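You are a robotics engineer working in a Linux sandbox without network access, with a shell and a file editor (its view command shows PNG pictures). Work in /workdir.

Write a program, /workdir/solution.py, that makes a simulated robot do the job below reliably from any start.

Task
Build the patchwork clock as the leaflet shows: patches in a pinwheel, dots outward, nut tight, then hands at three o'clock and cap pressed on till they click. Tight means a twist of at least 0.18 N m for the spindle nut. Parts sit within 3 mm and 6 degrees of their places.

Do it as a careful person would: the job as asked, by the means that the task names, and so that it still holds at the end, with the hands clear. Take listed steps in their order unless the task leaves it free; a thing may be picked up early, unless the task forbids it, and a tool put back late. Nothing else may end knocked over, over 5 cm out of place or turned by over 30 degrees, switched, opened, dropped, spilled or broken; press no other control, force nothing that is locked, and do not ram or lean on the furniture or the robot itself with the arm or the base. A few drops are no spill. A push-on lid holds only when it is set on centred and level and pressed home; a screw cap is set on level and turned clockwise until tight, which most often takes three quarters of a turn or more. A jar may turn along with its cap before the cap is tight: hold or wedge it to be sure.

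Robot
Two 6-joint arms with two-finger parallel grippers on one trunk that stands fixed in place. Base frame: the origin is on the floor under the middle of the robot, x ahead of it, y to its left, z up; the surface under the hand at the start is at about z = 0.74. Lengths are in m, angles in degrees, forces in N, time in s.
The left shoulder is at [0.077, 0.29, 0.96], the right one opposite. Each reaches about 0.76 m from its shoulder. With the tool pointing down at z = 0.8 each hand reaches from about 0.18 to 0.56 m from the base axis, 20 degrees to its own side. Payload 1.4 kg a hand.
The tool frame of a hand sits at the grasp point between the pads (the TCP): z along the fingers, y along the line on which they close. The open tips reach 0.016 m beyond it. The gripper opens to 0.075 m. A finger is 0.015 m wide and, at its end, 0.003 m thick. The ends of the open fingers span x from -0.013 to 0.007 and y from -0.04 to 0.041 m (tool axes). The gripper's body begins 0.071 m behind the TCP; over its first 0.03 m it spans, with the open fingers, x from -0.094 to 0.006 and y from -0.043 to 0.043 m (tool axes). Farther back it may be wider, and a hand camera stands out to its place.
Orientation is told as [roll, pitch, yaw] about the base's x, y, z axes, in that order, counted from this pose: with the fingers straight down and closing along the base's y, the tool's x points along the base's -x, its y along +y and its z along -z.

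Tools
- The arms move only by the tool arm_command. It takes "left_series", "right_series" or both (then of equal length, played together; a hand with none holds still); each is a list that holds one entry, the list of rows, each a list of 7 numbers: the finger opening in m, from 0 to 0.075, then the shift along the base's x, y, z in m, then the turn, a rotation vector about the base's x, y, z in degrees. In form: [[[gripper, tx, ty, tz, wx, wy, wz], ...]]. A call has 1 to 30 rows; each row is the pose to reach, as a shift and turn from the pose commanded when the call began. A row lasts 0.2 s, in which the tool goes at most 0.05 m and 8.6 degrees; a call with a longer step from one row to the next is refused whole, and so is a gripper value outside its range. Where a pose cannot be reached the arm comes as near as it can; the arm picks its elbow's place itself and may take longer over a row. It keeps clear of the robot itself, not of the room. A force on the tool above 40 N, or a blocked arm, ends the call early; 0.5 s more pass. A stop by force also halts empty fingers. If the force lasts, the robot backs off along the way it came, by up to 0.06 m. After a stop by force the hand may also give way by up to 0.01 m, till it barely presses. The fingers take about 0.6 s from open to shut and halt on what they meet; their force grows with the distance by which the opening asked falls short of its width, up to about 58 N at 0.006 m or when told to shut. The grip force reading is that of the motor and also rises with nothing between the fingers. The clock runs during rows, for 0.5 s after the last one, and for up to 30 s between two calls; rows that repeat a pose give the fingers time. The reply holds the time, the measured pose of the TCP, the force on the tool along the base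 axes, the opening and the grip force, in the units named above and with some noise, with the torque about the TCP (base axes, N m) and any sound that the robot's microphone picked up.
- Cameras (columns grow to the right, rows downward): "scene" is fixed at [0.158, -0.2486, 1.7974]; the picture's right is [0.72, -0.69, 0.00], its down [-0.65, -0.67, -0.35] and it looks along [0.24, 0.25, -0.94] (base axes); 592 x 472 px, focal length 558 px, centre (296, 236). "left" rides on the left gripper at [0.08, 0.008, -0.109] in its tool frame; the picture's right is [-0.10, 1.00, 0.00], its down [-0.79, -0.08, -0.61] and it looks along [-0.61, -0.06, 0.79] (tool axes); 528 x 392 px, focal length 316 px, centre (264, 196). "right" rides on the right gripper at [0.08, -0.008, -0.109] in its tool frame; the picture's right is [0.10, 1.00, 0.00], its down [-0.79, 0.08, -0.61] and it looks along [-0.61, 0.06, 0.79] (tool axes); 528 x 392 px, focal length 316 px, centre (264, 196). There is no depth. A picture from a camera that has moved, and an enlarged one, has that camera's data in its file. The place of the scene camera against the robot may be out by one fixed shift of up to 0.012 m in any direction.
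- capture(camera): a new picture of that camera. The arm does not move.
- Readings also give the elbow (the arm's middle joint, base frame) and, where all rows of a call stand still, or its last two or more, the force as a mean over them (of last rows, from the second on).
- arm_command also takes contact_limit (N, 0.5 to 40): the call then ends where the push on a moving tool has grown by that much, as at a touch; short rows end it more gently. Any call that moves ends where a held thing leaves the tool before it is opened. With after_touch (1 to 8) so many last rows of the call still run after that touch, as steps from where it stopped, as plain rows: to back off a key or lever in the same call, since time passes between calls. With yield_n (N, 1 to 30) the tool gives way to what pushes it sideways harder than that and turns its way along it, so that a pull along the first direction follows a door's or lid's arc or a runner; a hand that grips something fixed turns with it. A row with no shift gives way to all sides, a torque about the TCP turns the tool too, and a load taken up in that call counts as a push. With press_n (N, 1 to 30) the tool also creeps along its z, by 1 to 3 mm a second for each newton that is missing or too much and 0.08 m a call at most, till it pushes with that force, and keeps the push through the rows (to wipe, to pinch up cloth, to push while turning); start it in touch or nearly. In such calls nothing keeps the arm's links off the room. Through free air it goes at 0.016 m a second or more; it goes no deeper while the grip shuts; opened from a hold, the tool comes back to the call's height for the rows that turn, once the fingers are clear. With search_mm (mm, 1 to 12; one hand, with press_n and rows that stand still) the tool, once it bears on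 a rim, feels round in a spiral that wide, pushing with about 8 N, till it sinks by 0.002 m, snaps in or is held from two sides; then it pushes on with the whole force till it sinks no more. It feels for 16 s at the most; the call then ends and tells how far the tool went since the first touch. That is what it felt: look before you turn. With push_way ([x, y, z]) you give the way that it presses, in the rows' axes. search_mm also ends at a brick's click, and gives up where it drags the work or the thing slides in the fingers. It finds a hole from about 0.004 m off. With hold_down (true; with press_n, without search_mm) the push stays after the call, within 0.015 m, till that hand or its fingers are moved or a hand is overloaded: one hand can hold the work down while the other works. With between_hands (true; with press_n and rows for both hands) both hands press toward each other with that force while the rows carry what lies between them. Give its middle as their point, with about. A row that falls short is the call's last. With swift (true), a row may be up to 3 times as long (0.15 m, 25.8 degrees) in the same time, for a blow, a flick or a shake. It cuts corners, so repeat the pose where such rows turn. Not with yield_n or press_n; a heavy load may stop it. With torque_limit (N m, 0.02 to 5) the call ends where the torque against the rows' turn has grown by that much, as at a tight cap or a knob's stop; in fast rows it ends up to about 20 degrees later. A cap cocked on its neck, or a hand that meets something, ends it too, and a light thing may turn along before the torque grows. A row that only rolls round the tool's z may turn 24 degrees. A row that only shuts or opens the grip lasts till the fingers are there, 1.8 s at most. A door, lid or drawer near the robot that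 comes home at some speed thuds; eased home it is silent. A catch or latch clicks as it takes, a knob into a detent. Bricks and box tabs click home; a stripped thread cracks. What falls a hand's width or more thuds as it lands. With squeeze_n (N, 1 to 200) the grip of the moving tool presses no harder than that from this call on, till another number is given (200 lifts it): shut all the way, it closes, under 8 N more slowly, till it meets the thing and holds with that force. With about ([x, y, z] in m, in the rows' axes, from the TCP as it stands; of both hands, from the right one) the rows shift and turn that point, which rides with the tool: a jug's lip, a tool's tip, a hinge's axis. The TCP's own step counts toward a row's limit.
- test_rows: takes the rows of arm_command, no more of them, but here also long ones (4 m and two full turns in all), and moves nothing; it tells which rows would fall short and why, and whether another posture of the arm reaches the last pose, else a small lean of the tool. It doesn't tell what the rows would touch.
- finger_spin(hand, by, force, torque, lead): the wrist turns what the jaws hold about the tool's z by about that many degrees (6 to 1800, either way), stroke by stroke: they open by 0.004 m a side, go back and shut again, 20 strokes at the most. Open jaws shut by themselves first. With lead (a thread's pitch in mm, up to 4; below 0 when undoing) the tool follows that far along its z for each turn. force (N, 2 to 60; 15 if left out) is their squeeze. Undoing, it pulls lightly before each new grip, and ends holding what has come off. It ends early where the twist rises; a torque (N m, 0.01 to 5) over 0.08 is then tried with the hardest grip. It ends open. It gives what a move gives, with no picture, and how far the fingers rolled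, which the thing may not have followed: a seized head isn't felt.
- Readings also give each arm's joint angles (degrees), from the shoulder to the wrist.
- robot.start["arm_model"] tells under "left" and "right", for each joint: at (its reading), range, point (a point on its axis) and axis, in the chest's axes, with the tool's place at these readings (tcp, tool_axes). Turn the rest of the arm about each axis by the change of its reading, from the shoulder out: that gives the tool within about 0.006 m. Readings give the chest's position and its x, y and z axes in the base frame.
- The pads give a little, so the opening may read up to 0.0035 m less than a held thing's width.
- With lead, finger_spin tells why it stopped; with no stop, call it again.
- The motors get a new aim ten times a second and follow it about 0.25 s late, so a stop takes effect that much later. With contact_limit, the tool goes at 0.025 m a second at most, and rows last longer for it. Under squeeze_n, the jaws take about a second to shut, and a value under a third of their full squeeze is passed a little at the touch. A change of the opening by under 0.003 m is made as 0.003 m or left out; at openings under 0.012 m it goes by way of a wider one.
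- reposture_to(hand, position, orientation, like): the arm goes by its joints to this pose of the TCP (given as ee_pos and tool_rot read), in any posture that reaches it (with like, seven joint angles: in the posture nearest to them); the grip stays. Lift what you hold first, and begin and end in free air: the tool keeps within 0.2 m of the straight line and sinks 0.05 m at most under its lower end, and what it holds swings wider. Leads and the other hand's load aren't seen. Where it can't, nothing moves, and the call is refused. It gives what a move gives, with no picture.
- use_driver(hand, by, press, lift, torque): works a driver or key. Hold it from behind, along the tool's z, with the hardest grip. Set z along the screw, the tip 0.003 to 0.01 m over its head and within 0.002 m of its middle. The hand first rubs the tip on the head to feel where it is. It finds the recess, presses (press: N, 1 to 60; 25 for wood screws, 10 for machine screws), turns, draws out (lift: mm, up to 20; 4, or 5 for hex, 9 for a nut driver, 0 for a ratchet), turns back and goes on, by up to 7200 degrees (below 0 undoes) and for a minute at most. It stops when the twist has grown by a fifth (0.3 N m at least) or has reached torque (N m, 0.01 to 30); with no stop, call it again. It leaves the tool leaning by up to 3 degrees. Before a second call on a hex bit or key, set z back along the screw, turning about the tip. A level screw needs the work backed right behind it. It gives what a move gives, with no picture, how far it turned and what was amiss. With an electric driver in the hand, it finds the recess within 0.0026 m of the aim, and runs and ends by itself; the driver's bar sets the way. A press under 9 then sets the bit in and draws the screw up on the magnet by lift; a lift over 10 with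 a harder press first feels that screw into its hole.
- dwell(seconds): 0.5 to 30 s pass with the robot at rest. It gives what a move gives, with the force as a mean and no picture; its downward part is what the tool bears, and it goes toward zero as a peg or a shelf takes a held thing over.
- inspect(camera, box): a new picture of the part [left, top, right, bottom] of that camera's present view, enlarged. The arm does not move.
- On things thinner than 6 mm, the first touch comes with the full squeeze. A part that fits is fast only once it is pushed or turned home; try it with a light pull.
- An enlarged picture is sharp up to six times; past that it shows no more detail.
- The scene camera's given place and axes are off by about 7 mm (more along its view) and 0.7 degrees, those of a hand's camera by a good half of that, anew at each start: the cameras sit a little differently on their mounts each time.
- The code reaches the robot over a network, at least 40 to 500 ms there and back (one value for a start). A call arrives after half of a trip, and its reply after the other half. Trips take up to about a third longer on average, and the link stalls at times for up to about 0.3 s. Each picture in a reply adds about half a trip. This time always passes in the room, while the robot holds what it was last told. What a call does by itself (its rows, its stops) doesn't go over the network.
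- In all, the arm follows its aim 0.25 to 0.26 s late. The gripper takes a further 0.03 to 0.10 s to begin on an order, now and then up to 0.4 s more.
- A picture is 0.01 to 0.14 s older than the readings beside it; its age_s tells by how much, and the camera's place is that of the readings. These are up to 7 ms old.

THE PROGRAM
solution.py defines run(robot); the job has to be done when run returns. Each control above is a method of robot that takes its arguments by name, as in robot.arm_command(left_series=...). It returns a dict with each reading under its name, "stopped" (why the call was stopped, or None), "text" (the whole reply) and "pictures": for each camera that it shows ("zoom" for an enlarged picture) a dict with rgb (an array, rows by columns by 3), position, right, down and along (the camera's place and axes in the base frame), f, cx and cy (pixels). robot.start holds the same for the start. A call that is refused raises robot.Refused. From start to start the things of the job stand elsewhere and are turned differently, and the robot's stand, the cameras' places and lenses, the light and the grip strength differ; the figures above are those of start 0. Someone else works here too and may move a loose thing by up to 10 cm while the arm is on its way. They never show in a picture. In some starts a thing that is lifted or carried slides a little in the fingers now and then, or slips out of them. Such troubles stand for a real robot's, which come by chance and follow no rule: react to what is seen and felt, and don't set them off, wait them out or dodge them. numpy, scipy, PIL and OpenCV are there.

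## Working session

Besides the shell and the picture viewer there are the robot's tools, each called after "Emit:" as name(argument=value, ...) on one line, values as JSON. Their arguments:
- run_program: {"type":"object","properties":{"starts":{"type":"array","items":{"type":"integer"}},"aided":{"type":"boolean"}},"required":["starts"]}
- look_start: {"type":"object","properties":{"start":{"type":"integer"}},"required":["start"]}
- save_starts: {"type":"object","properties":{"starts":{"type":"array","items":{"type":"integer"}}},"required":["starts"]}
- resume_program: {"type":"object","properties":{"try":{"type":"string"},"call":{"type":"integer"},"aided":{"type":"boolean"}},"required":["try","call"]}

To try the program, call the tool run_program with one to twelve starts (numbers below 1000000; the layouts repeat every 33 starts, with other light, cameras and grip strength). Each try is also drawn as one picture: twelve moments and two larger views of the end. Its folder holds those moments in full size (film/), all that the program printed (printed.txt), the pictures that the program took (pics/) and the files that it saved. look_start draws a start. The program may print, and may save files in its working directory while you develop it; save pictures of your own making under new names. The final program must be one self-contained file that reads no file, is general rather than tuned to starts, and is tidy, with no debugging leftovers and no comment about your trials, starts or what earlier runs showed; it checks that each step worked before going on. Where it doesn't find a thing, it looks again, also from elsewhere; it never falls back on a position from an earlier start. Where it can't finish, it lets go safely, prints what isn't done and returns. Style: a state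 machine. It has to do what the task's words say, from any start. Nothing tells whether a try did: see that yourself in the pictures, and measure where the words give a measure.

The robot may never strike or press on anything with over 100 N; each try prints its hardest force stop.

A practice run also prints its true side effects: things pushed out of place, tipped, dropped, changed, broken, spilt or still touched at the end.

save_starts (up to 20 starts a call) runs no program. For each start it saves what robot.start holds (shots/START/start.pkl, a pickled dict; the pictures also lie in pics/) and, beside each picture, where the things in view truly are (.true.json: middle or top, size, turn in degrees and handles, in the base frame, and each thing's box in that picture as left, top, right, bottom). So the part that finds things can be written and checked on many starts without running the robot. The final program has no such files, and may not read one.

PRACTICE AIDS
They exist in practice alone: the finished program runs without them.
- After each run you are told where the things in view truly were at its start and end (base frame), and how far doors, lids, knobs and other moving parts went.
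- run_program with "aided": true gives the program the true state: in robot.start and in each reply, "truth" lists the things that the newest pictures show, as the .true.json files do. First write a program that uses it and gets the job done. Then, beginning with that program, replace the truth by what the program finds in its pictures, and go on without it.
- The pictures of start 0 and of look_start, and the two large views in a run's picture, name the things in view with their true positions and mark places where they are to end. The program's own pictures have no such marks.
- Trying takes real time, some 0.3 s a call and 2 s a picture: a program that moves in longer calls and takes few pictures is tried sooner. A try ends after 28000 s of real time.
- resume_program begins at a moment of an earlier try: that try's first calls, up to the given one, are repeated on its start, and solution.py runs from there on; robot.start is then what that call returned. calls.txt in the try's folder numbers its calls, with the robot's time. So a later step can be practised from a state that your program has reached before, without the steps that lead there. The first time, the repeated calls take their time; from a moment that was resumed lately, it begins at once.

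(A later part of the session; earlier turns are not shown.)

```bash
cd /workdir; sed -n 1,330p src/g_job.py
```

```text
from f_plan import *  #DEV


# ---------------------------------------------------------------- the job

ASTRAY, ASKEW, TRUE = range(3)
SQUEEZE = 50
MOST_ATTEMPTS = 24
MOST_TROUBLES = 50
MOST_STROKES = 45
STIFF_TWIST = 0.12
TIGHT_READING = 0.42  # N m; the reading holds up to 0.2 N m of the wrist's own friction
# Views are told by the camera's distance and the tool's swing, roll and pitch.
SEARCH_VIEWS = [(240, 0, 0, 0), (240, 0, 0, -20), (240, 55, 0, 0), (240, -55, 0, 0), (240, 0, 0, 40)]
REVIEW_VIEWS = [(240, 0, 0, -15), (240, 70, 0, -5), (240, -70, 0, -5)]
CALIBRATION_VIEWS = [(330, 0, 0, 0), (280, 55, 8, 10), (290, 80, -12, -5), (270, 5, 0, 25),
                     (280, -55, -8, 10), (290, -80, 12, -5)]


class Job:
    """A state machine: each state is a method that does one step and returns the next state."""

    def __init__(self, robot):
        self.robot, self.bench = robot, Bench()
        self.arms = [Arm(robot, "left"), Arm(robot, "right")]
        self.arm = self.arms[0]     # the arm at work; the other one is parked
        self.part = None            # the part whose turn it is
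        self.choice = None          # what the planner chose for the present step
        self.sighted = None         # the part's pose as the working arm sees it
        self.held = None            # the part's pose in the tool's frame while it is gripped
        self.depth_error = 0.0      # how much farther from the camera it is than it seems
        self.ledge = None           # the height over its seat that it is about to pass
        self.clock = None           # the clock's pose as the working arm saw it last
        self.face_checked = False   # whether all that goes under the nut has been seen in place
        self.misses = self.troubles = self.strokes = 0

    def run(self, state):
        while state:
            checkpoint(self, state)  #DEV
            try:
                state = state()
            except (Trouble, self.robot.Refused) as trouble:
                note("TROUBLE", trouble)  #DEV
                print(f"While in state '{state.__name__}': {trouble}")
                self.troubles += 1
                state = self.recover if self.troubles < MOST_TROUBLES + 5 else self.report

    # Moving about

    def use(self, arm):
        """Parks the other arm if it was at work."""
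        if self.arm is not arm:
            self.travel(self.arm.rest)
        self.arm = arm

    def arm_for(self, place):
        return self.arm if self.arm.side * place[1] > -40 else self.arms[int(place[1] < 0)]

    def rising(self, q):
        """Joint angles from q upward until the gripper and its load clear everything on the table."""
        arm, path = self.arm, [q]
        corners = gripper_corners(arm.width)
        if self.held is not None:
            corners = np.r_[corners, apply(self.held, self.part.shape.corners)]
        for _ in range(20):
            tool = arm.tool_at(path[-1])
            points = apply(tool, corners)
            apart = 0 if self.bench.clock is None else norm((points - self.bench.clock[:3, 3])[:, :2], axis=1)
            lack = (np.interp(apart, (130, 200), (TABLE + 112, TABLE + 65)) - points[:, 2]).max()
            if lack < 2:
                break
            rise = min(lack, 20)
            q = arm.joints_for(shifted(tool, rise * Z))
            if q is None:
                q = path[-1] + np.eye(6)[1] * rise / jacobian(arm.side, path[-1], tool[:3, 3])[2, 1]
            path.append(q)
        return path

    def rise(self):
        path = self.rising(self.arm.q)[1:]
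        if path:
            self.arm.glide(path)

    def travel(self, goal):
        if goal is None:
            raise Trouble("a pose is out of reach")
        up, down = self.rising(self.arm.q), self.rising(goal)
        across = [self.rising(q)[-1] for q in self.arm.spaced(up[-1], down[-1:], 34, 6)]
        self.arm.glide(up[1:] + across + down[-2::-1], 38)
        self.arm.synchronise()

    def steer(self, measure, tolerance, tries=14):
        """Corrects the arm until measure() gives a point and an error within the tolerance."""
        tolerance = np.array(tolerance, float)
        for ease in np.linspace(-0.6, 3.3, tries).clip(1):
            point, error = measure()
            note("  steer", error)  #DEV
            if (np.abs(error) < ease * tolerance).all():
                return
            self.arm.correct(point, error, tolerance)
        raise Trouble(f"the {self.arm.name} arm does not get to where it should")

    def tip_error(self, goal):
        """The point between the fingertips, and its step to where it is at a pose of the tool."""
        return self.arm.tips, step_between(self.arm.tool @ pose(p=TIPS), goal @ pose(p=TIPS))

    def steer_on_clock(self, goal, tolerance):
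        """Takes the tool by sight to a pose in the clock's frame."""
        def measure():
            self.see_clock()
            return self.tip_error(self.clock @ goal)

        self.steer(measure, tolerance)

    def look_at(self, arm, target, *how):
        q = viewpoint(arm, np.array(target, float), *how)
        if q is not None:
            self.use(arm)
            if self.held is None:
                arm.opening = WIDE_OPEN
            self.travel(q)
        return q is not None

    def let_go(self, opening, way):
        self.arm.open_to(opening)
        self.held = None
        self.arm.line_to(shifted(self.arm.tool, way), 6, free=False)

    # Seeing at close range

    def see_held(self, slack=1.0):
        """Checks that the part is still in the fingers, and notes how it sits there."""
        arm, part = self.arm, self.part
        if arm.width < width_across(part, inv(self.held)) - 7:
            raise Trouble(f"the {part.name} is not in the fingers")
        part.last_seen = arm.tool[:3, 3]
        fit = self.bench.close_look(arm, part, arm.tool @ self.held, slack + 0.5)
        pivot = pose(p=apply(self.held, part.hub))
        enough = 0.7 if angle(self.held[:3, 2], (arm.mount @ fit.T)[:3, 2]) > 6 else 0.45
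        for swing in (20, -20, 40, -40, 60, -60, 80, -80):
            if fit.score < enough:
                T = arm.tool @ pivot @ pose(ry(swing)) @ inv(pivot) @ self.held
                fit = better(fit, followed(fit.view, part.shape, T, 8, (6, 10)))
        note("  held", fit.score, fit.share_seen, step_between(self.held, arm.mount @ fit.T), "w", arm.width)  #DEV
        if fit.score < 0.35:
            raise Trouble(f"the {part.name} does not sit in the fingers as it should")
        held = part.turned_like(arm.mount @ fit.T, self.held)
        if part.shape.bladed and not fit.shows_blade:
            note("  blade unseen")  #DEV
            held = held @ pose(rz(yaw_of(inv(held) @ self.held)))
        sight, slip = arm.mount[:3, :3] @ unit(fit.T[:3, 3]), apply(held, part.hub) - apply(self.held, part.hub)
        believable = math.inf if slack > 1 else 0.15 + 2 * norm(np.cross(sight, slip))
        self.held = shifted(held, sight * (np.clip(slip @ sight, -believable, believable) - slip @ sight))

    def see_clock(self):
        """Notes the clock's pose as the working arm's camera sees it now."""
        view = self.arm.look()
        if self.held is not None:
            view.gripper = view.gripper + self.part.shape.hulls(inv(self.arm.mount) @ self.held)
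        fit = self.bench.track_clock(view)
        if not fit:
            self.bench.clock_lost = True
            raise Trouble("the clock is not where it was")
        self.clock = fit.in_room

    def see_seated(self, part, seat):
        """Looks at a seat; gives the part's fit there and how well it sits."""
        fit, into_clock = self.bench.close_look(self.arm, part, self.clock @ seat, 4), inv(self.clock)
        keep("seated " + part.name, view=fit.view, T=fit.T, clock=self.clock, seat=seat)  #DEV
        T = part.turned_like(into_clock @ fit.in_room, seat)
        there = max(fit.score, fit.body_score) > 0.4 and part.sits(T, seat, apply(into_clock, self.arm.camera[:3, 3]))
        # The nut drags the square round a little, so until then the square has to be the truer.
        most_turn = 2.5 if part.kind == "square" and not self.strokes else 5
        true = fit.score > 0.4 and abs(yaw_of(inv(seat) @ T)) < most_turn
        note("RESULT", part.name, there and true, fit.score, fit.share_seen, step_between(seat, T))  #DEV
        return fit, (TRUE if true else ASKEW) if there else ASTRAY

    def locked(self, part):
        """Whether a part cannot be set right any more: it has clicked on, lies under the nut or gives no more."""
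        return part.fastenings > (0 if part.kind in SNAPPING else 2) or part.kind == "square" and self.strokes > 0

    def see_nut(self):
        """The height of the nut on the spindle."""
        part = self.part
        T = self.clock @ pose(p=Z * np.clip(part.T[2, 3] - self.clock[2, 3], 19, 27))
        fit = self.bench.close_look(self.arm, part, T, 6)
        if fit.score < 0.35:
            raise Trouble("the nut is not on the spindle")
        seen, eye = apply(inv(self.clock), np.array([fit.in_room[:3, 3], self.arm.camera[:3, 3]]))
        sight = seen - eye
        height = seen[2] - sight[2] * (seen[:2] @ sight[:2]) / (sight[:2] @ sight[:2])
        note("  nut", fit.score, seen, height, tilt_of(inv(self.clock) @ fit.in_room), "clock", self.clock[:3, 3], yaw_of(self.clock))  #DEV
        part.lies_at(self.clock @ pose(p=height * Z))
        return height

    def unconfirmed(self, seats):
        """Looks at the clock from several sides; gives those of some parts that have to be seated anew."""
        grades = {part: ASKEW if part.fastenings > 2 else ASTRAY for part in seats}
        for arm, how in itertools.product(sorted(self.arms, key=lambda arm: arm is not self.arm), REVIEW_VIEWS):
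            doubtful = [part for part in seats if grades[part] < TRUE]
            if doubtful and self.look_at(arm, self.bench.clock[:3, 3] + 20 * Z, *how):
                self.see_clock()
                grades.update({part: max(grades[part], self.see_seated(part, seats[part])[1]) for part in doubtful})
        for part in seats:
            part.askew = grades[part] == ASKEW and self.locked(part)
        return [part for part in seats if grades[part] < TRUE and not part.askew]

    def seek_clock(self, arm):
        places = [] if self.bench.clock is None else [self.bench.clock[:2, 3]]
        places += itertools.product((450, 570, 330), (50, 200, -100))
        for swing, place in itertools.product((0, 40), places):
            if self.look_at(arm, (*place, CLOCK_FLOOR), 350, swing) and self.bench.find_clock(arm.look()):
                return
        raise Trouble("the clock is nowhere to be seen")

    def as_mapped(self, T):
        """A pose that is seen on the clock, freed of the arm's own error."""
        return self.bench.clock @ inv(self.clock) @ T

    def seat_error(self):
        """The step of the held part's foot to its seat, in the clock's frame."""
        foot = pose(p=Z * self.part.foot)
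        here = inv(self.clock) @ shifted(self.arm.tool @ self.held, self.depth_error * self.sight())
        return step_between(here @ foot, self.part.turned_like(self.choice.T, here) @ foot)

    def foot(self):
        return apply(self.arm.tool @ self.held, Z * self.part.foot)

    def finger_gap(self):
        """How far the fingertips are above the square and the patches."""
        return apply(inv(self.clock) @ self.arm.tool, gripper_corners(self.arm.width))[:, 2].min() - FACE_TOP

    def sight(self):
        return unit(self.foot() - self.arm.camera[:3, 3])

    # States: getting to know the bench

    def begin(self):
        for arm in self.arms:
            arm.synchronise()
            arm.glide([arm.rest])
        return self.calibrate

    def calibrate(self):
        """Learns each camera's mount from its fingers, and the joints' offsets from views of the clock."""
        bench, sightings = self.bench, []
        for arm in self.arms:
            self.seek_clock(arm)
            nominal, tips = inv(arm.mount), []
            for how in CALIBRATION_VIEWS:
                if self.look_at(arm, bench.clock[:3, 3], *how):
                    view = arm.look()
                    clock = bench.find_clock(view)
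                    if clock:
                        bench.note_tab(clock)
                        sightings.append((arm, arm.q, clock.T))
                    view.blockers = []
                    fingers = Fit(view, fingers_shape(arm.width), nominal, 8, (6, 0.2))
                    if fingers.score > 0.6:
                        tips.append(fingers.T[:3, 3])
                        arm.mount = inv(pose(nominal[:3, :3], np.median(tips, axis=0)))
            note("mount", len(tips), np.median(tips, axis=0) - nominal[:3, 3], np.std(tips, axis=0))  #DEV
        misfit = fit_offsets(self.arms, sightings)
        quarters = bench.tab_votes.argmax()
        arm, q, T = sightings[-1]
        bench.clock = levelled(arm.tool_at(q) @ arm.mount @ T) @ pose(rz(90 * quarters))
        bench.tab_votes = np.roll(bench.tab_votes, -quarters)
        note("calibrated", len(sightings), misfit, bench.tab_votes, bench.clock[:3, 3], yaw_of(bench.clock))  #DEV
        if misfit > 14 + 3 * self.troubles or bench.tab_votes[0] < bench.tab_votes[1:].max() + 1:
            raise Trouble("the views of the clock do not agree")
        return self.survey

    def survey(self):
        """Maps the boards and the parts on either side of the clock."""
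        bench = self.bench
        for arm, ahead in itertools.product(reversed(self.arms), (70, -120, -20)):
            if self.look_at(arm, bench.clock[:3, 3] + (ahead, 230 * arm.side, -20), 340):
                bench.note_boards(arm.look())
        bench.map_boards()
        for (arm, board), ahead in itertools.product(zip(self.arms, bench.slabs), (-20, -125, 60)):
            if self.look_at(arm, board.T[:3, 3] + ahead * X, 320):
                bench.scan(arm)
        dump_world(self)  #DEV
        return self.choose

    # States: taking a part

    def choose(self):
        """Takes up the leaflet's next step."""
        self.part = part = next((part for part in self.bench.parts if part.seat is None), None)
        self.part = part = next((p for p in self.bench.parts if p.seat is None and p.kind not in TR["skip"]), None)  #DEV
        if part is None or part.kind == "nut" and not self.face_checked:
            return self.review
        part.attempts += 1
        note("PART", part.name, part.attempts)  #DEV
        if part.attempts > MOST_ATTEMPTS or self.troubles > MOST_TROUBLES:
            return self.finish
        return self.find if part.T is None else self.verify

    def find(self):
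        """Searches the table for the part, beginning where it was last known to be."""
        part, bench = self.part, self.bench
        last = part.last_seen
        if last is None:
            last = bench.slabs[{"patch": 0, "hand": 2}.get(part.kind, 1)].T[:3, 3]
        grid = np.array(list(itertools.product((230, 360, 490, 620), (-450, -280, -100, 100, 280, 450))))
        grid = grid[np.argsort(norm(grid - last[:2], axis=1))]
        looks = [(last[:2], how) for how in SEARCH_VIEWS]
        looks += [(place, (300, swing)) for swing in (0, 45) for place in grid]
        for place, how in looks:
            if self.look_at(self.arm_for(place), (*place, TABLE + 10), *how):
                bench.scan(self.arm, part)
                if part.T is not None:
                    return self.verify
        print(f"The {part.name} is nowhere to be seen.")
        return self.finish

    def verify(self):
        """Looks from other sides at a part whose sighting is doubtful."""
        part = self.part
        for how in SEARCH_VIEWS:
            place = apply(part.T, part.shape.middle)
            if part.belief < FAIR and self.look_at(self.arm_for(place), place, *how):
                self.bench.identify(self.arm, place, [part], True)
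        part.belief = max(part.belief, FAIR)
        return self.plan

    def plan(self):
        part, bench = self.part, self.bench
        seat = bench.seat_near(part)
```

```bash
cd /workdir; sed -n 331,700p src/g_job.py
```

```text
        if seat is not None and not self.unconfirmed({part: seat}):
            part.T, part.seat = None, seat
            return self.choose
        if seat is not None and part.kind == "strip" and bench.seated("patch"):
            self.choice = Planner(bench, self.arms, part).tamping(seat)
            return self.tamp
        if part.kind == "nut" and bench.threaded(part, part.T) and part.T[2, 3] < bench.clock[2, 3] + 36:
            return self.regrip
        self.choice = Planner(bench, self.arms, part).first_grasp()
        tell_choice(self, "plan", self.choice, part.T)  #DEV
        if self.choice.arm is None:
            bench.doubt(part)
            raise Trouble(f"there is no way to take the {part.name}")
        return self.approach

    def approach(self):
        """Hovers over the part and checks that it, and what lies round it, are where they were."""
        part, bench, choice = self.part, self.bench, self.choice
        arm, planned, tool = choice.arm, part.T, part.T @ choice.T
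        self.use(arm)
        arm.opening = choice.opening if bench.over_clock(planned[:3, 3], 30) else WIDE_OPEN
        part.failed_grasps.append((arm.name, choice.T))
        self.travel(arm.joints_for(shifted(tool, way_out(tool))))
        fit = right_way_up(bench.close_look(arm, part, planned, 14, (6, 6)))
        if fit.score < 0.45 or fit.body_score < 0.3:
            bench.doubt(part)
            bench.scan(arm, part)
            self.rise()
            return self.choose
        self.sighted, threaded = part.turned_like(fit.in_room, planned), bench.threaded(part, planned)
        if bench.over_clock(planned[:3, 3]):
            self.see_clock()
            part.lies_at(bench.rested(part, self.as_mapped(self.sighted)))
        else:
            bench.recheck_round(arm, part, self.sighted)
        change = step_between(planned, part.T)
        crowding, _ = Planner(bench, self.arms, part).room(part.T @ choice.T, width_across(part, choice.T),
                                                           way_out(tool))
        note("approach", fit.score, change, step_between(part.T, self.sighted), crowding)  #DEV
        moved_off = norm(change[:3]) > 10 or norm(change[3:]) > 12 or threaded != bench.threaded(part, part.T)
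        if moved_off or crowding > choice.cost + 2:
            self.rise()
            return self.choose
        return self.pick

    def pick(self):
        """Lowers the open fingers round the part by sight, grips it and lifts it."""
        arm, part, grasp = self.arm, self.part, self.choice.T
        rise, R, threaded = way_out(part.T @ grasp), part.T[:3, :3], self.bench.threaded(part, part.T)
        hub = apply(self.sighted, part.hub)

        def goal(share):
            lying = rz(yaw_of(self.sighted @ inv(part.T))) @ R
            return shifted(pose(lying, apply(self.sighted, part.hub) - lying @ part.hub) @ grasp, rise * share)

        def measure(share):
            fit = self.bench.close_look(arm, part, self.sighted, 2, (2, 1.5))
            if fit.score < 0.5:
                fit = self.bench.close_look(arm, part, self.sighted, 9 if share else 4)
            if fit.score > FAIR and angle(fit.in_room[:3, 2], R[:, 2]) > 25:
                raise Trouble(f"the {part.name} has tipped over")
            if fit.score > 0.4 and norm(apply(fit.in_room, part.hub) - hub) < 14:
                self.sighted = part.turned_like(fit.in_room, part.T)
            elif share:
                raise Trouble(f"the {part.name} is not where it was")
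            return self.tip_error(goal(share))

        above = (apply(part.T, part.body)[:, 2].max() - apply(part.T @ grasp, 16 * Z)[2] + 7) / rise[2]
        arm.opening = self.choice.opening
        arm.line_to(goal(above))
        self.steer(lambda: measure(above), (1.5, 1.5, 3, 2, 2, 2))
        arm.line_to(goal(0.08), 6, free=False)
        self.steer(lambda: measure(0), (1, 1, 0.9, 2.5, 2.5, 1.5))
        self.held = part.clamped(inv(arm.tool) @ self.sighted, grasp[:3, 1])
        self.depth_error, self.misses = 0.0, 0
        part.lose()
        arm.grip(SQUEEZE)
        if threaded:
            self.choice = replace(self.choice, T=part.seats[0])
            self.see_held(4)
            self.see_clock()
            return self.align
        part.fastenings = 0
        arm.line_to(shifted(arm.tool, 0.8 * rise), free=False)
        self.see_held(4)
        part.failed_grasps.pop()
        return self.carry

    def carry(self):
        """Decides from the way the part sits in the fingers whether it can go to its seat."""
        planner, grasp = Planner(self.bench, self.arms, self.part), inv(self.held)
        seating, detour = planner.seating(self.arm, grasp), RELAY_COST * (1 + self.part.relays)
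        seating.cost += planner.unfitness(grasp)
        tell_choice(self, "seating", seating, None)  #DEV
        if seating.cost > (planner.seatable[0][0] if planner.seatable else 0) + detour:
            self.choice = planner.staging(self.arm, grasp)
            tell_choice(self, "staging", self.choice, None)  #DEV
            if min(self.choice.cost, seating.cost) == math.inf:
                self.choice = planner.righting(self.arm, grasp)
                tell_choice(self, "righting", self.choice, None)  #DEV
            if self.choice.cost + detour < seating.cost:
                return self.set_down
        if seating.cost == math.inf:
            raise Trouble(f"there is nowhere to put the {self.part.name}")
        self.choice = seating
        return self.bring

    def set_down(self):
        """Sets the part on the table, to be taken again in a better way."""
        arm, part, place = self.arm, self.part, self.choice.T
        tool = place @ inv(self.held)
        tool[2, 3] += max(0, TABLE + 0.5 - apply(tool, gripper_corners(arm.width))[:, 2].min())
        rise = way_out(tool)
        self.travel(arm.joints_for(shifted(tool, rise)))
        if arm.empty:
            raise Trouble(f"the {part.name} is not in the fingers")
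        part.last_seen = tool[:3, 3]
        arm.line_to(shifted(tool, 10 * Z), 8, free=False)
        arm.line_to(shifted(tool, -7 * Z), 3, free=False)
        landed = arm.tool @ self.held
        note("set down", step_between(place, landed), arm.force)  #DEV
        self.let_go(self.choice.opening, rise)
        if tilt_of(place) < 1:
            part.lies_at(pose(rz(yaw_of(landed)), (*landed[:2, 3], place[2, 3])))
        part.relays += 1
        return self.choose

    # States: putting it in its place

    def bring(self):
        """Carries the part to a pose over its seat, clear of the spindle."""
        hover = self.bench.clock @ self.part.above(self.choice.T) @ inv(self.held)
        self.travel(self.arm.joints_for(hover))
        self.see_held(4)
        self.see_clock()
        change = step_between(hover, self.bench.clock @ self.part.above(self.choice.T) @ inv(self.held))
        if norm(change[:3]) > 15 or norm(change[3:]) > 7:
            raise Trouble(f"the clock has moved, or the {self.part.name} has slid in the fingers")
        self.see_held(1.2)
        return self.align

    def align(self):
        """Steers the part by sight to just above the next ledge that it has to pass."""
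        arm, part, seat = self.arm, self.part, self.choice.T
        hover, eased, caught, before = 1.5, 0.0, 0, math.inf
        hunch = rz(137 * self.misses) @ X * 0.5 * math.sqrt(max(self.misses - 2, 0))
        for _ in range(40):
            error = self.seat_error()
            self.ledge, play = part.next_ledge(-error[2])
            gap, drift = -error[2] - self.ledge, arm.sinking(self.foot()) @ self.clock[:3, :3] * (1, 1, 0)

            def way_to(gap):
                lead = drift * min(gap + play - 0.3, hover + 1.5)
                return error[:3] + (part.above(seat, self.ledge + gap) - seat)[:3, 3] - lead + hunch

            aside, far = norm(way_to(gap)), max(gap - hover - 1.5, 0)
            note("  seat", error, "ledge", self.ledge, "gap", gap, "aside", aside, "F", arm.force)  #DEV
            if norm(error[3:5]) > 9:
                raise Trouble(f"the {part.name} has turned in the fingers")
            if gap < -PASSED:
                return self.lower
            allowed = 0.25 + play / 3 + eased + 0.15 * far
            aligned = aside < allowed and np.abs(error[3:]).max() < 1.1 + allowed
            if aligned and not far or part.kind == "nut" and -error[2] < part.ledges[-1][0] - 0.7:
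                return self.insert
            eased += 0.04 * (not far)
            caught, before = (caught + 1) * (abs(aside - before) < 0.1 * aside), aside
            if caught > 1 and not far:
                hover = min(max(hover, gap) + 0.6, 3.5)
            error[:3] = way_to(max(0.3 * gap if aligned else gap + 1.2 * (caught > 0 and far > 0), hover))
            slack, tilt = 0.6 * allowed, 0.7 if gap > 6 else 1.2
            arm.correct(self.foot(), (error.reshape(2, 3) @ self.clock[:3, :3].T).ravel(),
                        np.array([slack, slack, 0.9 + far / 6, tilt, tilt, 0.8]), gap > 0.5 and caught < 2)
            if caught or gap < 0.5:
                self.see_held()
            self.see_clock()
        raise Trouble(f"the {part.name} does not come into line with its seat")

    def insert(self):
        """Lets the part sink past the ledge; if it lands on it, that tells the error of its seen depth."""
        part, gap = self.part, -self.seat_error()[2] - self.ledge
        if self.arm.sink(self.foot(), max(gap, 1), 2) < gap + PASSED + 0.7:
            self.arm.sink(self.foot(), 0, 5 if part.on_spindle else 3)
        self.see_held()
        self.see_clock()
        gap = -self.seat_error()[2] - self.ledge
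        note("  insert", self.seat_error(), "gap", gap, "depth", self.depth_error, "sight", self.sight() @ self.bench.clock[:3, :3])  #DEV
        if part.kind == "nut" and self.ledge + gap < part.ledges[-1][0] + (1 if self.misses else -0.6):
            return self.screw
        if gap > -PASSED:
            self.misses += 1
            self.depth_error -= 0.7 * np.clip(gap, -2, 2) / self.sight()[2] * part.on_spindle
            if self.misses > 9:
                raise Trouble(f"the {part.name} does not go in")
        return self.align

    def lower(self):
        """Slides the part down its pocket or its step of the spindle, turning it true."""
        part, before, clock = self.part, math.inf, self.clock
        low_enough = 3.5 if part.kind in FASTENED else 0.8
        for _ in range(8):
            error = self.seat_error()
            note("  lower", error)  #DEV
            height, turn_needed = -error[2], error[5]
            dragging = norm(step_between(clock, self.clock)) > 7
            stuck = self.arm.clicked and part.shape.bladed or part.fastenings or dragging
            if stuck or (height < low_enough or height > before - 0.4) and abs(turn_needed) < 1.2:
                break
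            self.arm.correct(self.foot(), np.r_[-self.clock[:3, 2] * max(height - 4, 0), 0, 0, turn_needed],
                             np.array([0.3, 0.3, 0.5, 1, 1, 0.8]), False)
            self.arm.sink(self.foot(), 1, 4)
            self.see_held()
            self.see_clock()
            before = height
        return {"nut": self.screw, "hand": self.click, "cap": self.click}.get(part.kind, self.release)

    def tamp(self):
        """Presses and rubs a strip that has tipped up between the patches home, with the shut fingers."""
        arm, hover = self.choice.arm, shifted(self.choice.T, 20 * Z)
        if arm is None:
            raise Trouble(f"the {self.part.name} is out of reach")
        self.use(arm)
        arm.opening = self.choice.opening
        self.travel(arm.joints_for(self.bench.clock @ hover))
        self.steer_on_clock(hover, (3, 3, 4, 3, 3, 4))
        self.steer_on_clock(self.choice.T, (2, 2, 2.5, 3, 3, 4))
        arm.sink(arm.tips, 8, 4)
        oval = at_height(circle(1, 12) * (13, 5), 0) @ rz(yaw_of(self.part.T)).T
        circuit = [arm.joints_for(shifted(arm.tool, step)) for step in oval]
        arm.bear_along([q for q in 2 * circuit if q is not None] + [arm.q], arm.tips, 4)
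        self.part.fastenings += 1
        self.rise()
        return self.choose

    def screw(self):
        """Turns the nut by one stroke of the wrist, or until it grows stiff."""
        arm, hub = self.arm, apply(self.arm.tool @ self.held, self.part.hub)
        self.strokes += 1
        note("  finger gap", self.finger_gap())  #DEV
        if self.finger_gap() < 2.5:
            return self.regrip
        try:
            arm.bear_along(arm.circling(hub, 6, 40) or [arm.q], hub, 4, torque_limit=STIFF_TWIST)
        except Stopped:
            note("stroke stopped", self.strokes, arm.q, arm.torque)  #DEV
            return self.tighten
        note("stroke", self.strokes, arm.q, "lag", arm.aim - arm.q, arm.force, arm.torque, "w", arm.width, "dp", apply(arm.tool @ self.held, self.part.hub) - hub)  #DEV
        return self.regrip

    def regrip(self):
        """Lets go of the nut, turns the wrist back and takes hold again by sight."""
        part = self.part
        if self.held is not None:
            part.lies_at(self.arm.tool @ self.held)
            self.let_go(50, 10 * Z)
        if self.strokes > MOST_STROKES:
            return self.finish
        self.choice = min((longest_stroke(arm, part, part.T[:3, 3]) for arm in self.arms),
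                          key=lambda choice: choice.cost + 4 * (choice.arm is not self.arm))
        arm, grasp = self.choice.arm, self.choice.T
        if arm is None:
            raise Trouble("the nut is out of reach")
        self.use(arm)
        arm.opening = self.choice.opening
        self.travel(arm.joints_for(shifted(grasp, part.T[:3, 3] + STROKE_HOVER * Z)))
        self.see_clock()
        height = self.see_nut()
        goal = pose(rz(-yaw_of(self.clock)), height * Z) @ grasp
        arm.line_to(self.clock @ goal, 6, free=False)
        self.steer_on_clock(goal, (1.2, 1.2, 0.9, 2.5, 2.5, 6))
        self.held, self.choice.T = inv(arm.tool) @ self.clock @ pose(p=height * Z), part.seats[0]
        self.held[1, 3] = self.depth_error = 0.0
        part.lose()
        arm.grip(SQUEEZE)
        return self.screw

    def tighten(self):
        """Turns the nut on in small steps, bearing down so that the clock stays put, until the twist is enough."""
        arm, hub = self.arm, apply(self.arm.tool @ self.held, self.part.hub)
        twists = []
        for q in arm.circling(hub, 2, 30):
            arm.bear_along([q], hub, 11)
            twists.append(arm.twist)
            if self.finger_gap() < 0.3:
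                break
            note("  tighten", arm.q[5], arm.twist, "lag", arm.aim - arm.q, arm.force, "w", arm.width, "gap", self.finger_gap())  #DEV
            if arm.twist > TIGHT_READING + 0.08 or np.greater(twists, TIGHT_READING).sum() > 2:
                self.part.fastenings += 1
                return self.release
            if len(twists) > 9 and max(twists[-4:]) < 2 * STIFF_TWIST:
                return self.screw
        return self.regrip

    def click(self):
        """Presses harder and harder until the part is heard to snap on."""
        for force in (10, 18, 25, 31):
            if not self.arm.clicked:
                self.arm.sink(self.foot(), 1, force)
                note("  click", force, self.arm.clicked, self.seat_error())  #DEV
        return self.release

    def release(self):
        """Lets go, and checks from above that the part sits in its place."""
        arm, part = self.arm, self.part
        part.fastenings += arm.clicked and part.kind in SNAPPING
        left_at = inv(self.clock) @ arm.tool @ self.held
        self.let_go(self.choice.opening, 20 * Z)
        self.rise()
        arm.open_to(WIDE_OPEN)
        self.see_clock()
        fit, grade = self.see_seated(part, self.choice.T)
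        if grade == TRUE and (part.fastenings or part.kind not in FASTENED):
            part.seat = self.choice.T
            return self.choose
        fit = max(fit, self.bench.close_look(arm, part, self.clock @ left_at, 4), key=by_score)
        if max(fit.score, fit.body_score) > 0.45 or part.fastenings:
            part.lies_at(self.as_mapped(fit.in_room), 1.0 if part.fastenings else fit.score + 0.25)
        return self.choose

    # States: troubles and the end

    def recover(self):
        """Brings the arm clear after a step has failed, and picks up the work again."""
        arm, part, bench = self.arm, self.part, self.bench
        if not bench.slabs:
            return self.calibrate if self.troubles < 8 else self.finish
        if self.held is not None and arm.empty:
            self.held = None
            arm.open_to(self.choice.opening)
        if self.held is not None and bench.threaded(part, arm.tool @ self.held):
            return self.release
        self.rise()
        if bench.clock_lost:
            self.seek_clock(arm)
        if self.held is None:
            if part is not None and part.seat is None:
                part.lose()
            return self.choose
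        part.attempts += 1
        try:
            self.see_held(8)
            if part.attempts % 4 and self.troubles < MOST_TROUBLES:
                return self.carry
        except Trouble:
            self.held = part.clamped(shifted(self.held, TIPS - apply(self.held, part.hub)), self.held[1, :3])
        self.choice = Planner(bench, self.arms, part).righting(arm, inv(self.held))
        return self.set_down if self.choice.arm else self.finish

    def review(self):
        """Checks every seated part once more, before the nut and at the end; loose ones are seated anew."""
        bench = self.bench
        astray = self.unconfirmed({part: part.seat for part in bench.parts if part.seat is not None})
        for part in astray:
            part.lies_at(bench.clock @ part.seat)
        self.face_checked = not astray
        return self.choose if self.part else self.finish

    def finish(self):
        """Parks the arm, after laying on the table anything that it still holds."""
        arm = self.arm
        self.travel(arm.rest)
        if self.held is not None:
            points = np.r_[gripper_corners(arm.width), apply(self.held, self.part.shape.corners)]
            height = apply(arm.tool, points)[:, 2].min() - TABLE
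            arm.line_to(shifted(arm.tool, -height * Z), 8, free=False)
            self.let_go(WIDE_OPEN, height * Z)
        return self.report

    def report(self):
        undone = [part.name for part in self.bench.parts if part.seat is None or part.askew]
```

```bash
cd /workdir; cat src/f_plan.py
```

```text
from e_world import *  #DEV


# ---------------------------------------------------------------- planning

HOVER = 32.0
STROKE_HOVER = 16.0
RELAY_COST = 3.0
PITCHES = (-42, -30, -20, -10, 0, 6, 12, 18, 24, 30, 36, 42)
HUB_FACET = 22.5  # a hand's hub rolls in the fingers unless it is gripped at a multiple of this angle
TRUNK_FRONT, TRUNK_TOP = 165.0, 960.0
FINGER_Z, FINGER_REAR, FINGER_THICKNESS = np.array(FINGER_SECTIONS)[::-1].T


def gripper_corners(opening):
    half = [(x, opening / 2 + y, z) for z, rear, thick in FINGER_SECTIONS
            for x in (rear, FINGER_FRONT) for y in (0, thick)]
    half = np.array(half + [(6, 48, -57), (-94, 48, -57), (99, 32, -94), (113, 32, -114)])
    return np.r_[half, half * (1, -1, 1)]


def clearance(T, narrowest, widest, points):
    """How far the gripper stays from some points while its fingers move between two openings."""
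    x, y, z = apply(inv(T), points).T
    y = np.abs(y)
    finger = np.max([x - FINGER_FRONT, 0.75 * (np.interp(z, FINGER_Z, FINGER_REAR) - x), narrowest / 2 - y,
                     y - widest / 2 - np.interp(z, FINGER_Z, FINGER_THICKNESS), z - FINGER_Z[-1]], axis=0)
    palm = np.max([np.abs(x + 44) - 53, y - 51, z + 54], axis=0)
    camera = np.max([np.abs(x - 56) - 60, y - 36, z + 88], axis=0)
    return np.min([finger, palm, camera], initial=50)


OUTER_CORNERS = gripper_corners(50)


def strain(arm, T, fine=False):
    """The cost of a tool pose for its nearness to the joints' limits and the trunk; fine work needs a bent elbow."""
    q = arm.joints_for(T)
    if q is None or T[1, 3] * arm.side < -230:
        return math.inf
    cost = 2.5 * np.exp(-np.minimum(q - LOWEST, HIGHEST - q) / (5, 5, 8, 4, 5, 5)).sum()
    cost += fine * 1.8 * math.exp((38 - q[2]) / 9)
    if T[0, 3] < 380:
        corners = apply(forward(arm.side, q), OUTER_CORNERS)
        gap = np.maximum(corners[:, 0] - TRUNK_FRONT, corners[:, 2] - TRUNK_TOP).min()
        cost += 4 * math.exp(-gap / 10) if gap > -10 else math.inf
    return cost


def grasp_pose(part, azimuth, pitch, along=0.0):
    """The tool in the part's frame; the azimuth is the way that the camera faces."""
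    R = ry(-pitch) @ DOWN
    lowest = min((R @ (x, 0, FINGER_Z[-1]))[2] for x in (FINGER_FRONT, FINGER_REAR[-1]))
    pad = R @ (0.5 + max(pitch, 0) / 12, 0, 12)
    return pose(rz(azimuth)) @ pose(R, (along - pad[0], 0, part.tips - lowest))


def width_across(part, grasp):
    return np.ptp(part.body @ grasp[:3, 1])


@dataclass
class Choice:
    """An arm, a pose (its meaning is the planner's), the opening that has room there, and a cost."""
    cost: float = math.inf
    arm: Arm = None
    T: np.ndarray = None
    opening: float = WIDE_OPEN


def cheapest(choices):
    return min([Choice(), *choices], key=lambda choice: choice.cost)


class Planner:
    """Weighs the ways to take one part and to put it somewhere."""

    def __init__(self, bench, arms, part):
        self.bench, self.arms, self.part = bench, arms, part
        self.points = bench.obstacles(part.shape)
        self._near = {}

    def room(self, T, width, rise):
        """The cost of a tool pose and of the way to it for their nearness to things, and the best opening."""
        key = tuple(np.rint(T[:2, 3] / 40))
        if key not in self._near:
            self._near[key] = self.points[norm(self.points[:, :2] - np.multiply(key, 40), axis=1) < 140]
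        points, found = self._near[key], []
        corners = apply(T, gripper_corners(width + 10))
        if corners[:, 2].min() < TABLE - 0.5 or self.bench.near_leaflet(corners):
            return math.inf, 0
        points = points[points[:, 2] > corners[:, 2].min() - 0.5]
        for spare, penalty in ((8, 0), (5, 0.3), (3, 1.0)):
            opening = min(width + 2 * spare, WIDE_OPEN)
            gap = min(clearance(shifted(T, rise * share), width, opening, points) for share in (0, 0.35))
            found.append((penalty + 4 * math.exp(-gap / 1.5) if gap > -1.5 else math.inf, opening))
            if gap > 4:
                break
        return min(found)

    def grasps(self, any_way=False):
        """Grasps with their costs; any_way adds those that are only fit for moving the part about."""
        part = self.part
        step = {"square": 90, "patch": 90, "strip": 90 if any_way else 180, "hand": HUB_FACET}.get(part.kind, 15)
        offsets = (0, -10) if part.kind in ("strip", "patch") and not any_way else (0,)
        for azimuth, pitch, along in itertools.product(np.arange(0, 360, step), PITCHES, offsets):
            over_blade = part.kind == "hand" and abs(wrap(azimuth, 180)) > 30
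            grasp = shifted(grasp_pose(part, azimuth, pitch, along), 1.7 * over_blade * Z)
            if any_way:
                yield ((pitch - 6) / 26) ** 2 + 1.5 * over_blade, grasp
            elif not over_blade:
                yield self.unfitness(grasp) - along / 25, grasp

    def unfitness(self, grasp):
        """The cost of seating a part with a grasp that gives the camera a poor view of it."""
        pitch = math.atan2(-grasp[2, 0], -grasp[2, 2]) / DEG
        askew = abs(math.asin(np.clip(grasp[0, 1], -1, 1))) / DEG
        if askew > {"strip": 50, "hand": 35}.get(self.part.kind, 90):
            return math.inf
        return ((pitch - 6) / 14) ** 2 + self.part.shape.bladed * (askew / (25 if grasp[0, 0] > 0 else 17)) ** 2

    def taking(self, arm, T, grasp):
        """The best way to close on the part at a pose; the choice's pose is the tool's in the part's frame."""
        tool, width, found = T @ grasp, width_across(self.part, grasp), []
        slope, pivot = math.asin(tool[2, 1]) / DEG, pose(p=apply(tool, TIPS))
        fair_roll = 6 if self.part.kind == "strip" else 12  # a strip flips between fingers that meet it aslant
        for lift, roll in itertools.product((0, 2.5, 5), (0,) if tilt_of(T) < 1 else (0, slope / 2, slope)):
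            rolled = pivot @ pose(turn(unit(np.cross(Z, tool[:3, 1])) * roll), lift * Z) @ inv(pivot) @ tool
            rise = way_out(rolled)
            cost = (roll / fair_roll) ** 2 + lift ** 3 / 20 + (angle(rolled[:3, 2], -Z) / 50) ** 2
            cost += strain(arm, rolled, True)
            if cost < cheapest(found).cost and strain(arm, shifted(rolled, rise)) < math.inf:
                crowding, opening = self.room(rolled, width + 9 * abs(roll) * DEG, rise)
                found.append(Choice(cost + crowding, arm, inv(T) @ rolled, opening))
        return cheapest(found)

    def seating(self, arm, grasp):
        """The best seat for the part when it is held so; the choice's pose is the seat."""
        width, found = width_across(self.part, grasp), []
        for seat in self.bench.free_seats(self.part):
            tool = self.bench.clock @ seat @ grasp
            cost = strain(arm, self.bench.clock @ self.part.above(seat) @ grasp)
            if cost < math.inf:
                found.append((max(cost, strain(arm, tool, True)), seat, tool))
        best = Choice()
        for cost, seat, tool in sorted(found, key=lambda entry: entry[0]):
            if cost + 0.05 < best.cost:
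                crowding, opening = self.room(tool, width, 30 * Z)
                best = cheapest([best, Choice(cost + crowding, arm, seat, opening)])
        return best

    @cached_property
    def seatable(self):
        """Each arm and grasp with which the part could be seated, with its cost."""
        found, known = [], {}
        for arm, (cost, grasp) in itertools.product(self.arms, self.grasps()):
            key = (arm.name, round(grasp[2, 0], 3)) if self.part.symmetry < 360 else len(known)
            if key not in known:
                known[key] = self.seating(arm, grasp).cost
            found.append((cost + known[key], arm, grasp))
        return sorted((entry for entry in found if entry[0] < math.inf), key=lambda entry: entry[0])

    def direct(self, T, limit=math.inf):
        """The best way to take the part from a pose straight to its seat."""
        best = Choice()
        for cost, arm, grasp in self.seatable:
            if cost + 0.1 < min(best.cost, limit):
                choice = self.taking(arm, T, grasp)
                best = cheapest([best, replace(choice, cost=choice.cost + cost + self.shunned(arm, grasp))])
        return best

    def shunned(self, arm, grasp):
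        return sum(1.5 for name, failed in self.part.failed_grasps
                   if name == arm.name and norm(step_between(failed, grasp)[3:]) < 20)

    @cached_property
    def free_places(self):
        """Level places with room round them, those that are easiest for both arms first."""
        cells = np.array(list(itertools.product(range(280, 500, 20), range(-200, 320, 20), [TABLE])), float)
        things = self.points[self.points[:, 2] > TABLE + 6.5]
        gaps = cKDTree(things[:, :2]).query(cells[:, :2])[0] - norm(self.part.shape.corners[:, :2], axis=1).max()
        levels = np.array([self.bench.level(cells, margin) for margin in (-28, 28)])
        cells[:, 2] = levels[0]
        costs = np.hypot(cells[:, 0] - 60, np.abs(cells[:, 1]) + 300) / 40 + 6 * np.exp(-gaps / 20)
        places = []
        for i in np.argsort(costs):
            if gaps[i] > 10 and levels[0, i] == levels[1, i] and not self.bench.over_clock(cells[i]):
                if len(places) < 3 and all(norm(cells[i] - place) > 65 for place in places):
                    places.append(cells[i])
        return places

    @cached_property
    def stages(self):
        """Poses on the table from which the part could go straight to its seat, with the cost of that."""
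        poses = [pose(rz(yaw), place - self.part.foot * Z) for place in self.free_places
                 for yaw in range(0, self.part.symmetry or 1, 30)]
        found = [(self.direct(T).cost, T) for T in poses]
        return sorted(((cost, T @ pose(rz(yaw))) for cost, T in found if cost < math.inf
                       for yaw in range(0, 360, self.part.symmetry or 30)), key=lambda entry: entry[0])

    def staging(self, arm, grasp):
        """The best place to set the part down when it is held so; the choice's pose is the part's."""
        best, lowest = Choice(), apply(grasp, gripper_corners(width_across(self.part, grasp) + 10))[:, 2].min()
        for cost, T in self.stages:
            tool = T @ grasp
            tool[2, 3] += max(0, TABLE + 1 - T[2, 3] - lowest)
            cost += strain(arm, tool)
            if cost + 0.1 < best.cost and strain(arm, shifted(tool, way_out(tool))) < math.inf:
                crowding, opening = self.room(tool, width_across(self.part, grasp), way_out(tool))
                best = cheapest([best, Choice(cost + crowding, arm, T, opening)])
        return best

    def righting(self, arm, grasp):
        """The best way to let go of the part so that it falls toward upright; the choice's pose is the part's."""
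        part, width, leans = self.part, width_across(self.part, grasp), []
        load, gripper = apply(inv(grasp), part.shape.corners), gripper_corners(width + 12)
        for pitch, roll in itertools.product(range(-64, 65, 8), range(-56, 57, 8)):
            R = rx(roll) @ ry(-pitch) @ DOWN
            height = max(-(load @ R[2]).min(), 1 - (gripper @ R[2]).min())
            tilt = tilt_of(part.upright(pose(R) @ inv(grasp)))
            falling = apply(inv(grasp), part.body) if part.shape.bladed and tilt < 70 else load
            leans.append((tilt / 8 + (height + (falling @ R[2]).min()) / 3 + abs(pitch) / 100, R, height))
        best = Choice()
        for cost, R, height in sorted(leans, key=lambda entry: entry[0])[:80]:
            for place, yaw in itertools.product(self.free_places, range(0, 360, 30)) if cost + 0.5 < best.cost else ():
                tool = pose(rz(yaw) @ R, place + height * Z - rz(yaw) @ R @ load.mean(0) * (1, 1, 0))
                effort = strain(arm, tool) + strain(arm, shifted(tool, way_out(tool)))
                if cost + effort < best.cost:
                    crowding, opening = self.room(tool, width, way_out(tool))
                    best = cheapest([best, Choice(cost + effort + crowding, arm, tool @ inv(grasp), opening)])
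        return best

    def tamping(self, seat):
        """The best way to hold the shut fingers over a seat; the choice's pose is the tool's in the clock's frame."""
        poses = [shifted(seat @ grasp_pose(self.part, azimuth, pitch), 16 * Z)
                 for azimuth in (0, 180, 30, -30, 150, -150) for pitch in (6, 18)]
        return cheapest(Choice(strain(arm, self.bench.clock @ shifted(T, 20 * Z), True) + i / 20, arm, T, 0.0)
                        for arm in self.arms for i, T in enumerate(poses))

    def tumbled_grasp(self):
        """The grasp with which a part that lies on its side or back can be turned farthest toward upright."""
        part, found = self.part, []
        up = max((sign * axis for axis in (X, Y, Z) for sign in (1, -1)), key=lambda axis: part.T[2, :3] @ axis)
        past_middle = min(np.ptp(part.body @ up) / 2 - 2, 6)
        lying = pose(turn_onto(Z, up), part.hub - up * part.tips)
        for arm, azimuth, pitch in itertools.product(self.arms, range(0, 360, 90), (-42, -25, 0, 15, 30, 42)):
            grasp = lying @ grasp_pose(part, azimuth, pitch)
            by_faces, along_blade = abs(grasp[2, 1]) > 0.5, part.shape.bladed and abs(grasp[0, 1]) > 0.5
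            grasp = grasp if by_faces else shifted(grasp, -up * past_middle)
            choice = Choice() if along_blade else self.taking(arm, part.T, grasp)
            if choice.arm:
                poor_view = part.shape.bladed and by_faces and grasp[0, 0] < 0
                toppling = part.kind == "strip" and abs(grasp[0, 1]) < 0.5
                choice.cost += self.righting(arm, grasp).cost + self.shunned(arm, grasp) + 1.5 * poor_view + 5 * toppling
                found.append(choice)
        return cheapest(found)

    def first_grasp(self):
        """The grasp that begins the best way to the seat, straight or by a stage on the table."""
        if tilt_of(self.part.T) > TUMBLED:
            return self.tumbled_grasp()
        if self.bench.threaded(self.part, self.part.T):
            return self.direct(self.part.T)
        best = self.direct(self.part.T)
        if self.seatable and best.cost > self.seatable[0][0] + RELAY_COST * (1 + self.part.relays):
            takings = []
            for arm, (cost, grasp) in itertools.product(self.arms, self.grasps(True)):
                choice = self.taking(arm, self.part.T, grasp)
                cost += choice.cost + self.shunned(arm, grasp) + RELAY_COST * (1 + self.part.relays)
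                takings.append((replace(choice, cost=cost), grasp))
            for choice, grasp in sorted(takings, key=lambda entry: entry[0].cost):
                if self.stages and choice.cost + self.stages[0][0] + 0.2 < best.cost:
                    best = cheapest([best, replace(choice, cost=choice.cost + self.staging(choice.arm, grasp).cost)])
        return best


def longest_stroke(arm, nut, place):
    """The grasp from which an arm turns the nut at a place farthest; the choice's pose is in the room's axes."""
    found = []
    for pitch in (14, 20, 26, 32):
        grasps = [shifted(grasp_pose(nut, heading(arm, place) + swing, pitch), 1.5 * Z)
                  for swing in range(-130, 131, 5)]
        angles = [arm.joints_for(shifted(grasp, place + STROKE_HOVER * Z)) for grasp in grasps]
        usable = [q is not None and (np.minimum(q - LOWEST, HIGHEST - q) > 6).all() for q in angles]
        for end in np.flatnonzero(usable):
            length = len(list(itertools.takewhile(bool, usable[end::-1])))
            cost = pitch / 2 - length + 4 * strain(arm, shifted(grasps[end], place), True)
            found.append(Choice(cost, arm, grasps[end], 50))
    return cheapest(found)


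def heading(arm, point):
    return math.atan2(point[1] - 300 * arm.side, point[0] - 60) / DEG


def way_out(tool):
    """The step from a grasp to the pose from which it is approached."""
    return HOVER * unit(Z - 2 * tool[:3, 2])


def viewpoint(arm, target, distance, swing=0.0, roll=0.0, pitch=0.0):
    """Joint angles at which an arm's camera sees a point above its fingertips, leaning out as far as it must."""
    sight = arm.mount[:3, :3] @ unit(np.array([0, -0.25, 1]))
    for ease, lean in itertools.product((1, 0.6, 0), (0, 6, -6, 12, -12, 18, -20, 24, 30, 36)):
        R = rz(heading(arm, target) + ease * swing) @ ry(-pitch - lean) @ rx(ease * roll) @ DOWN
        T = pose(R, target - R @ (arm.mount[:3, 3] + distance * sight))
        T[2, 3] = max(T[2, 3], CLOCK_FLOOR + SPINDLE_TOP + 55)
        q = arm.joints_for(T)
        if q is not None and T[1, 3] * arm.side > -180 and 200 < T[0, 3] < 570 and strain(arm, T) < 4:
            return q
    return None
```

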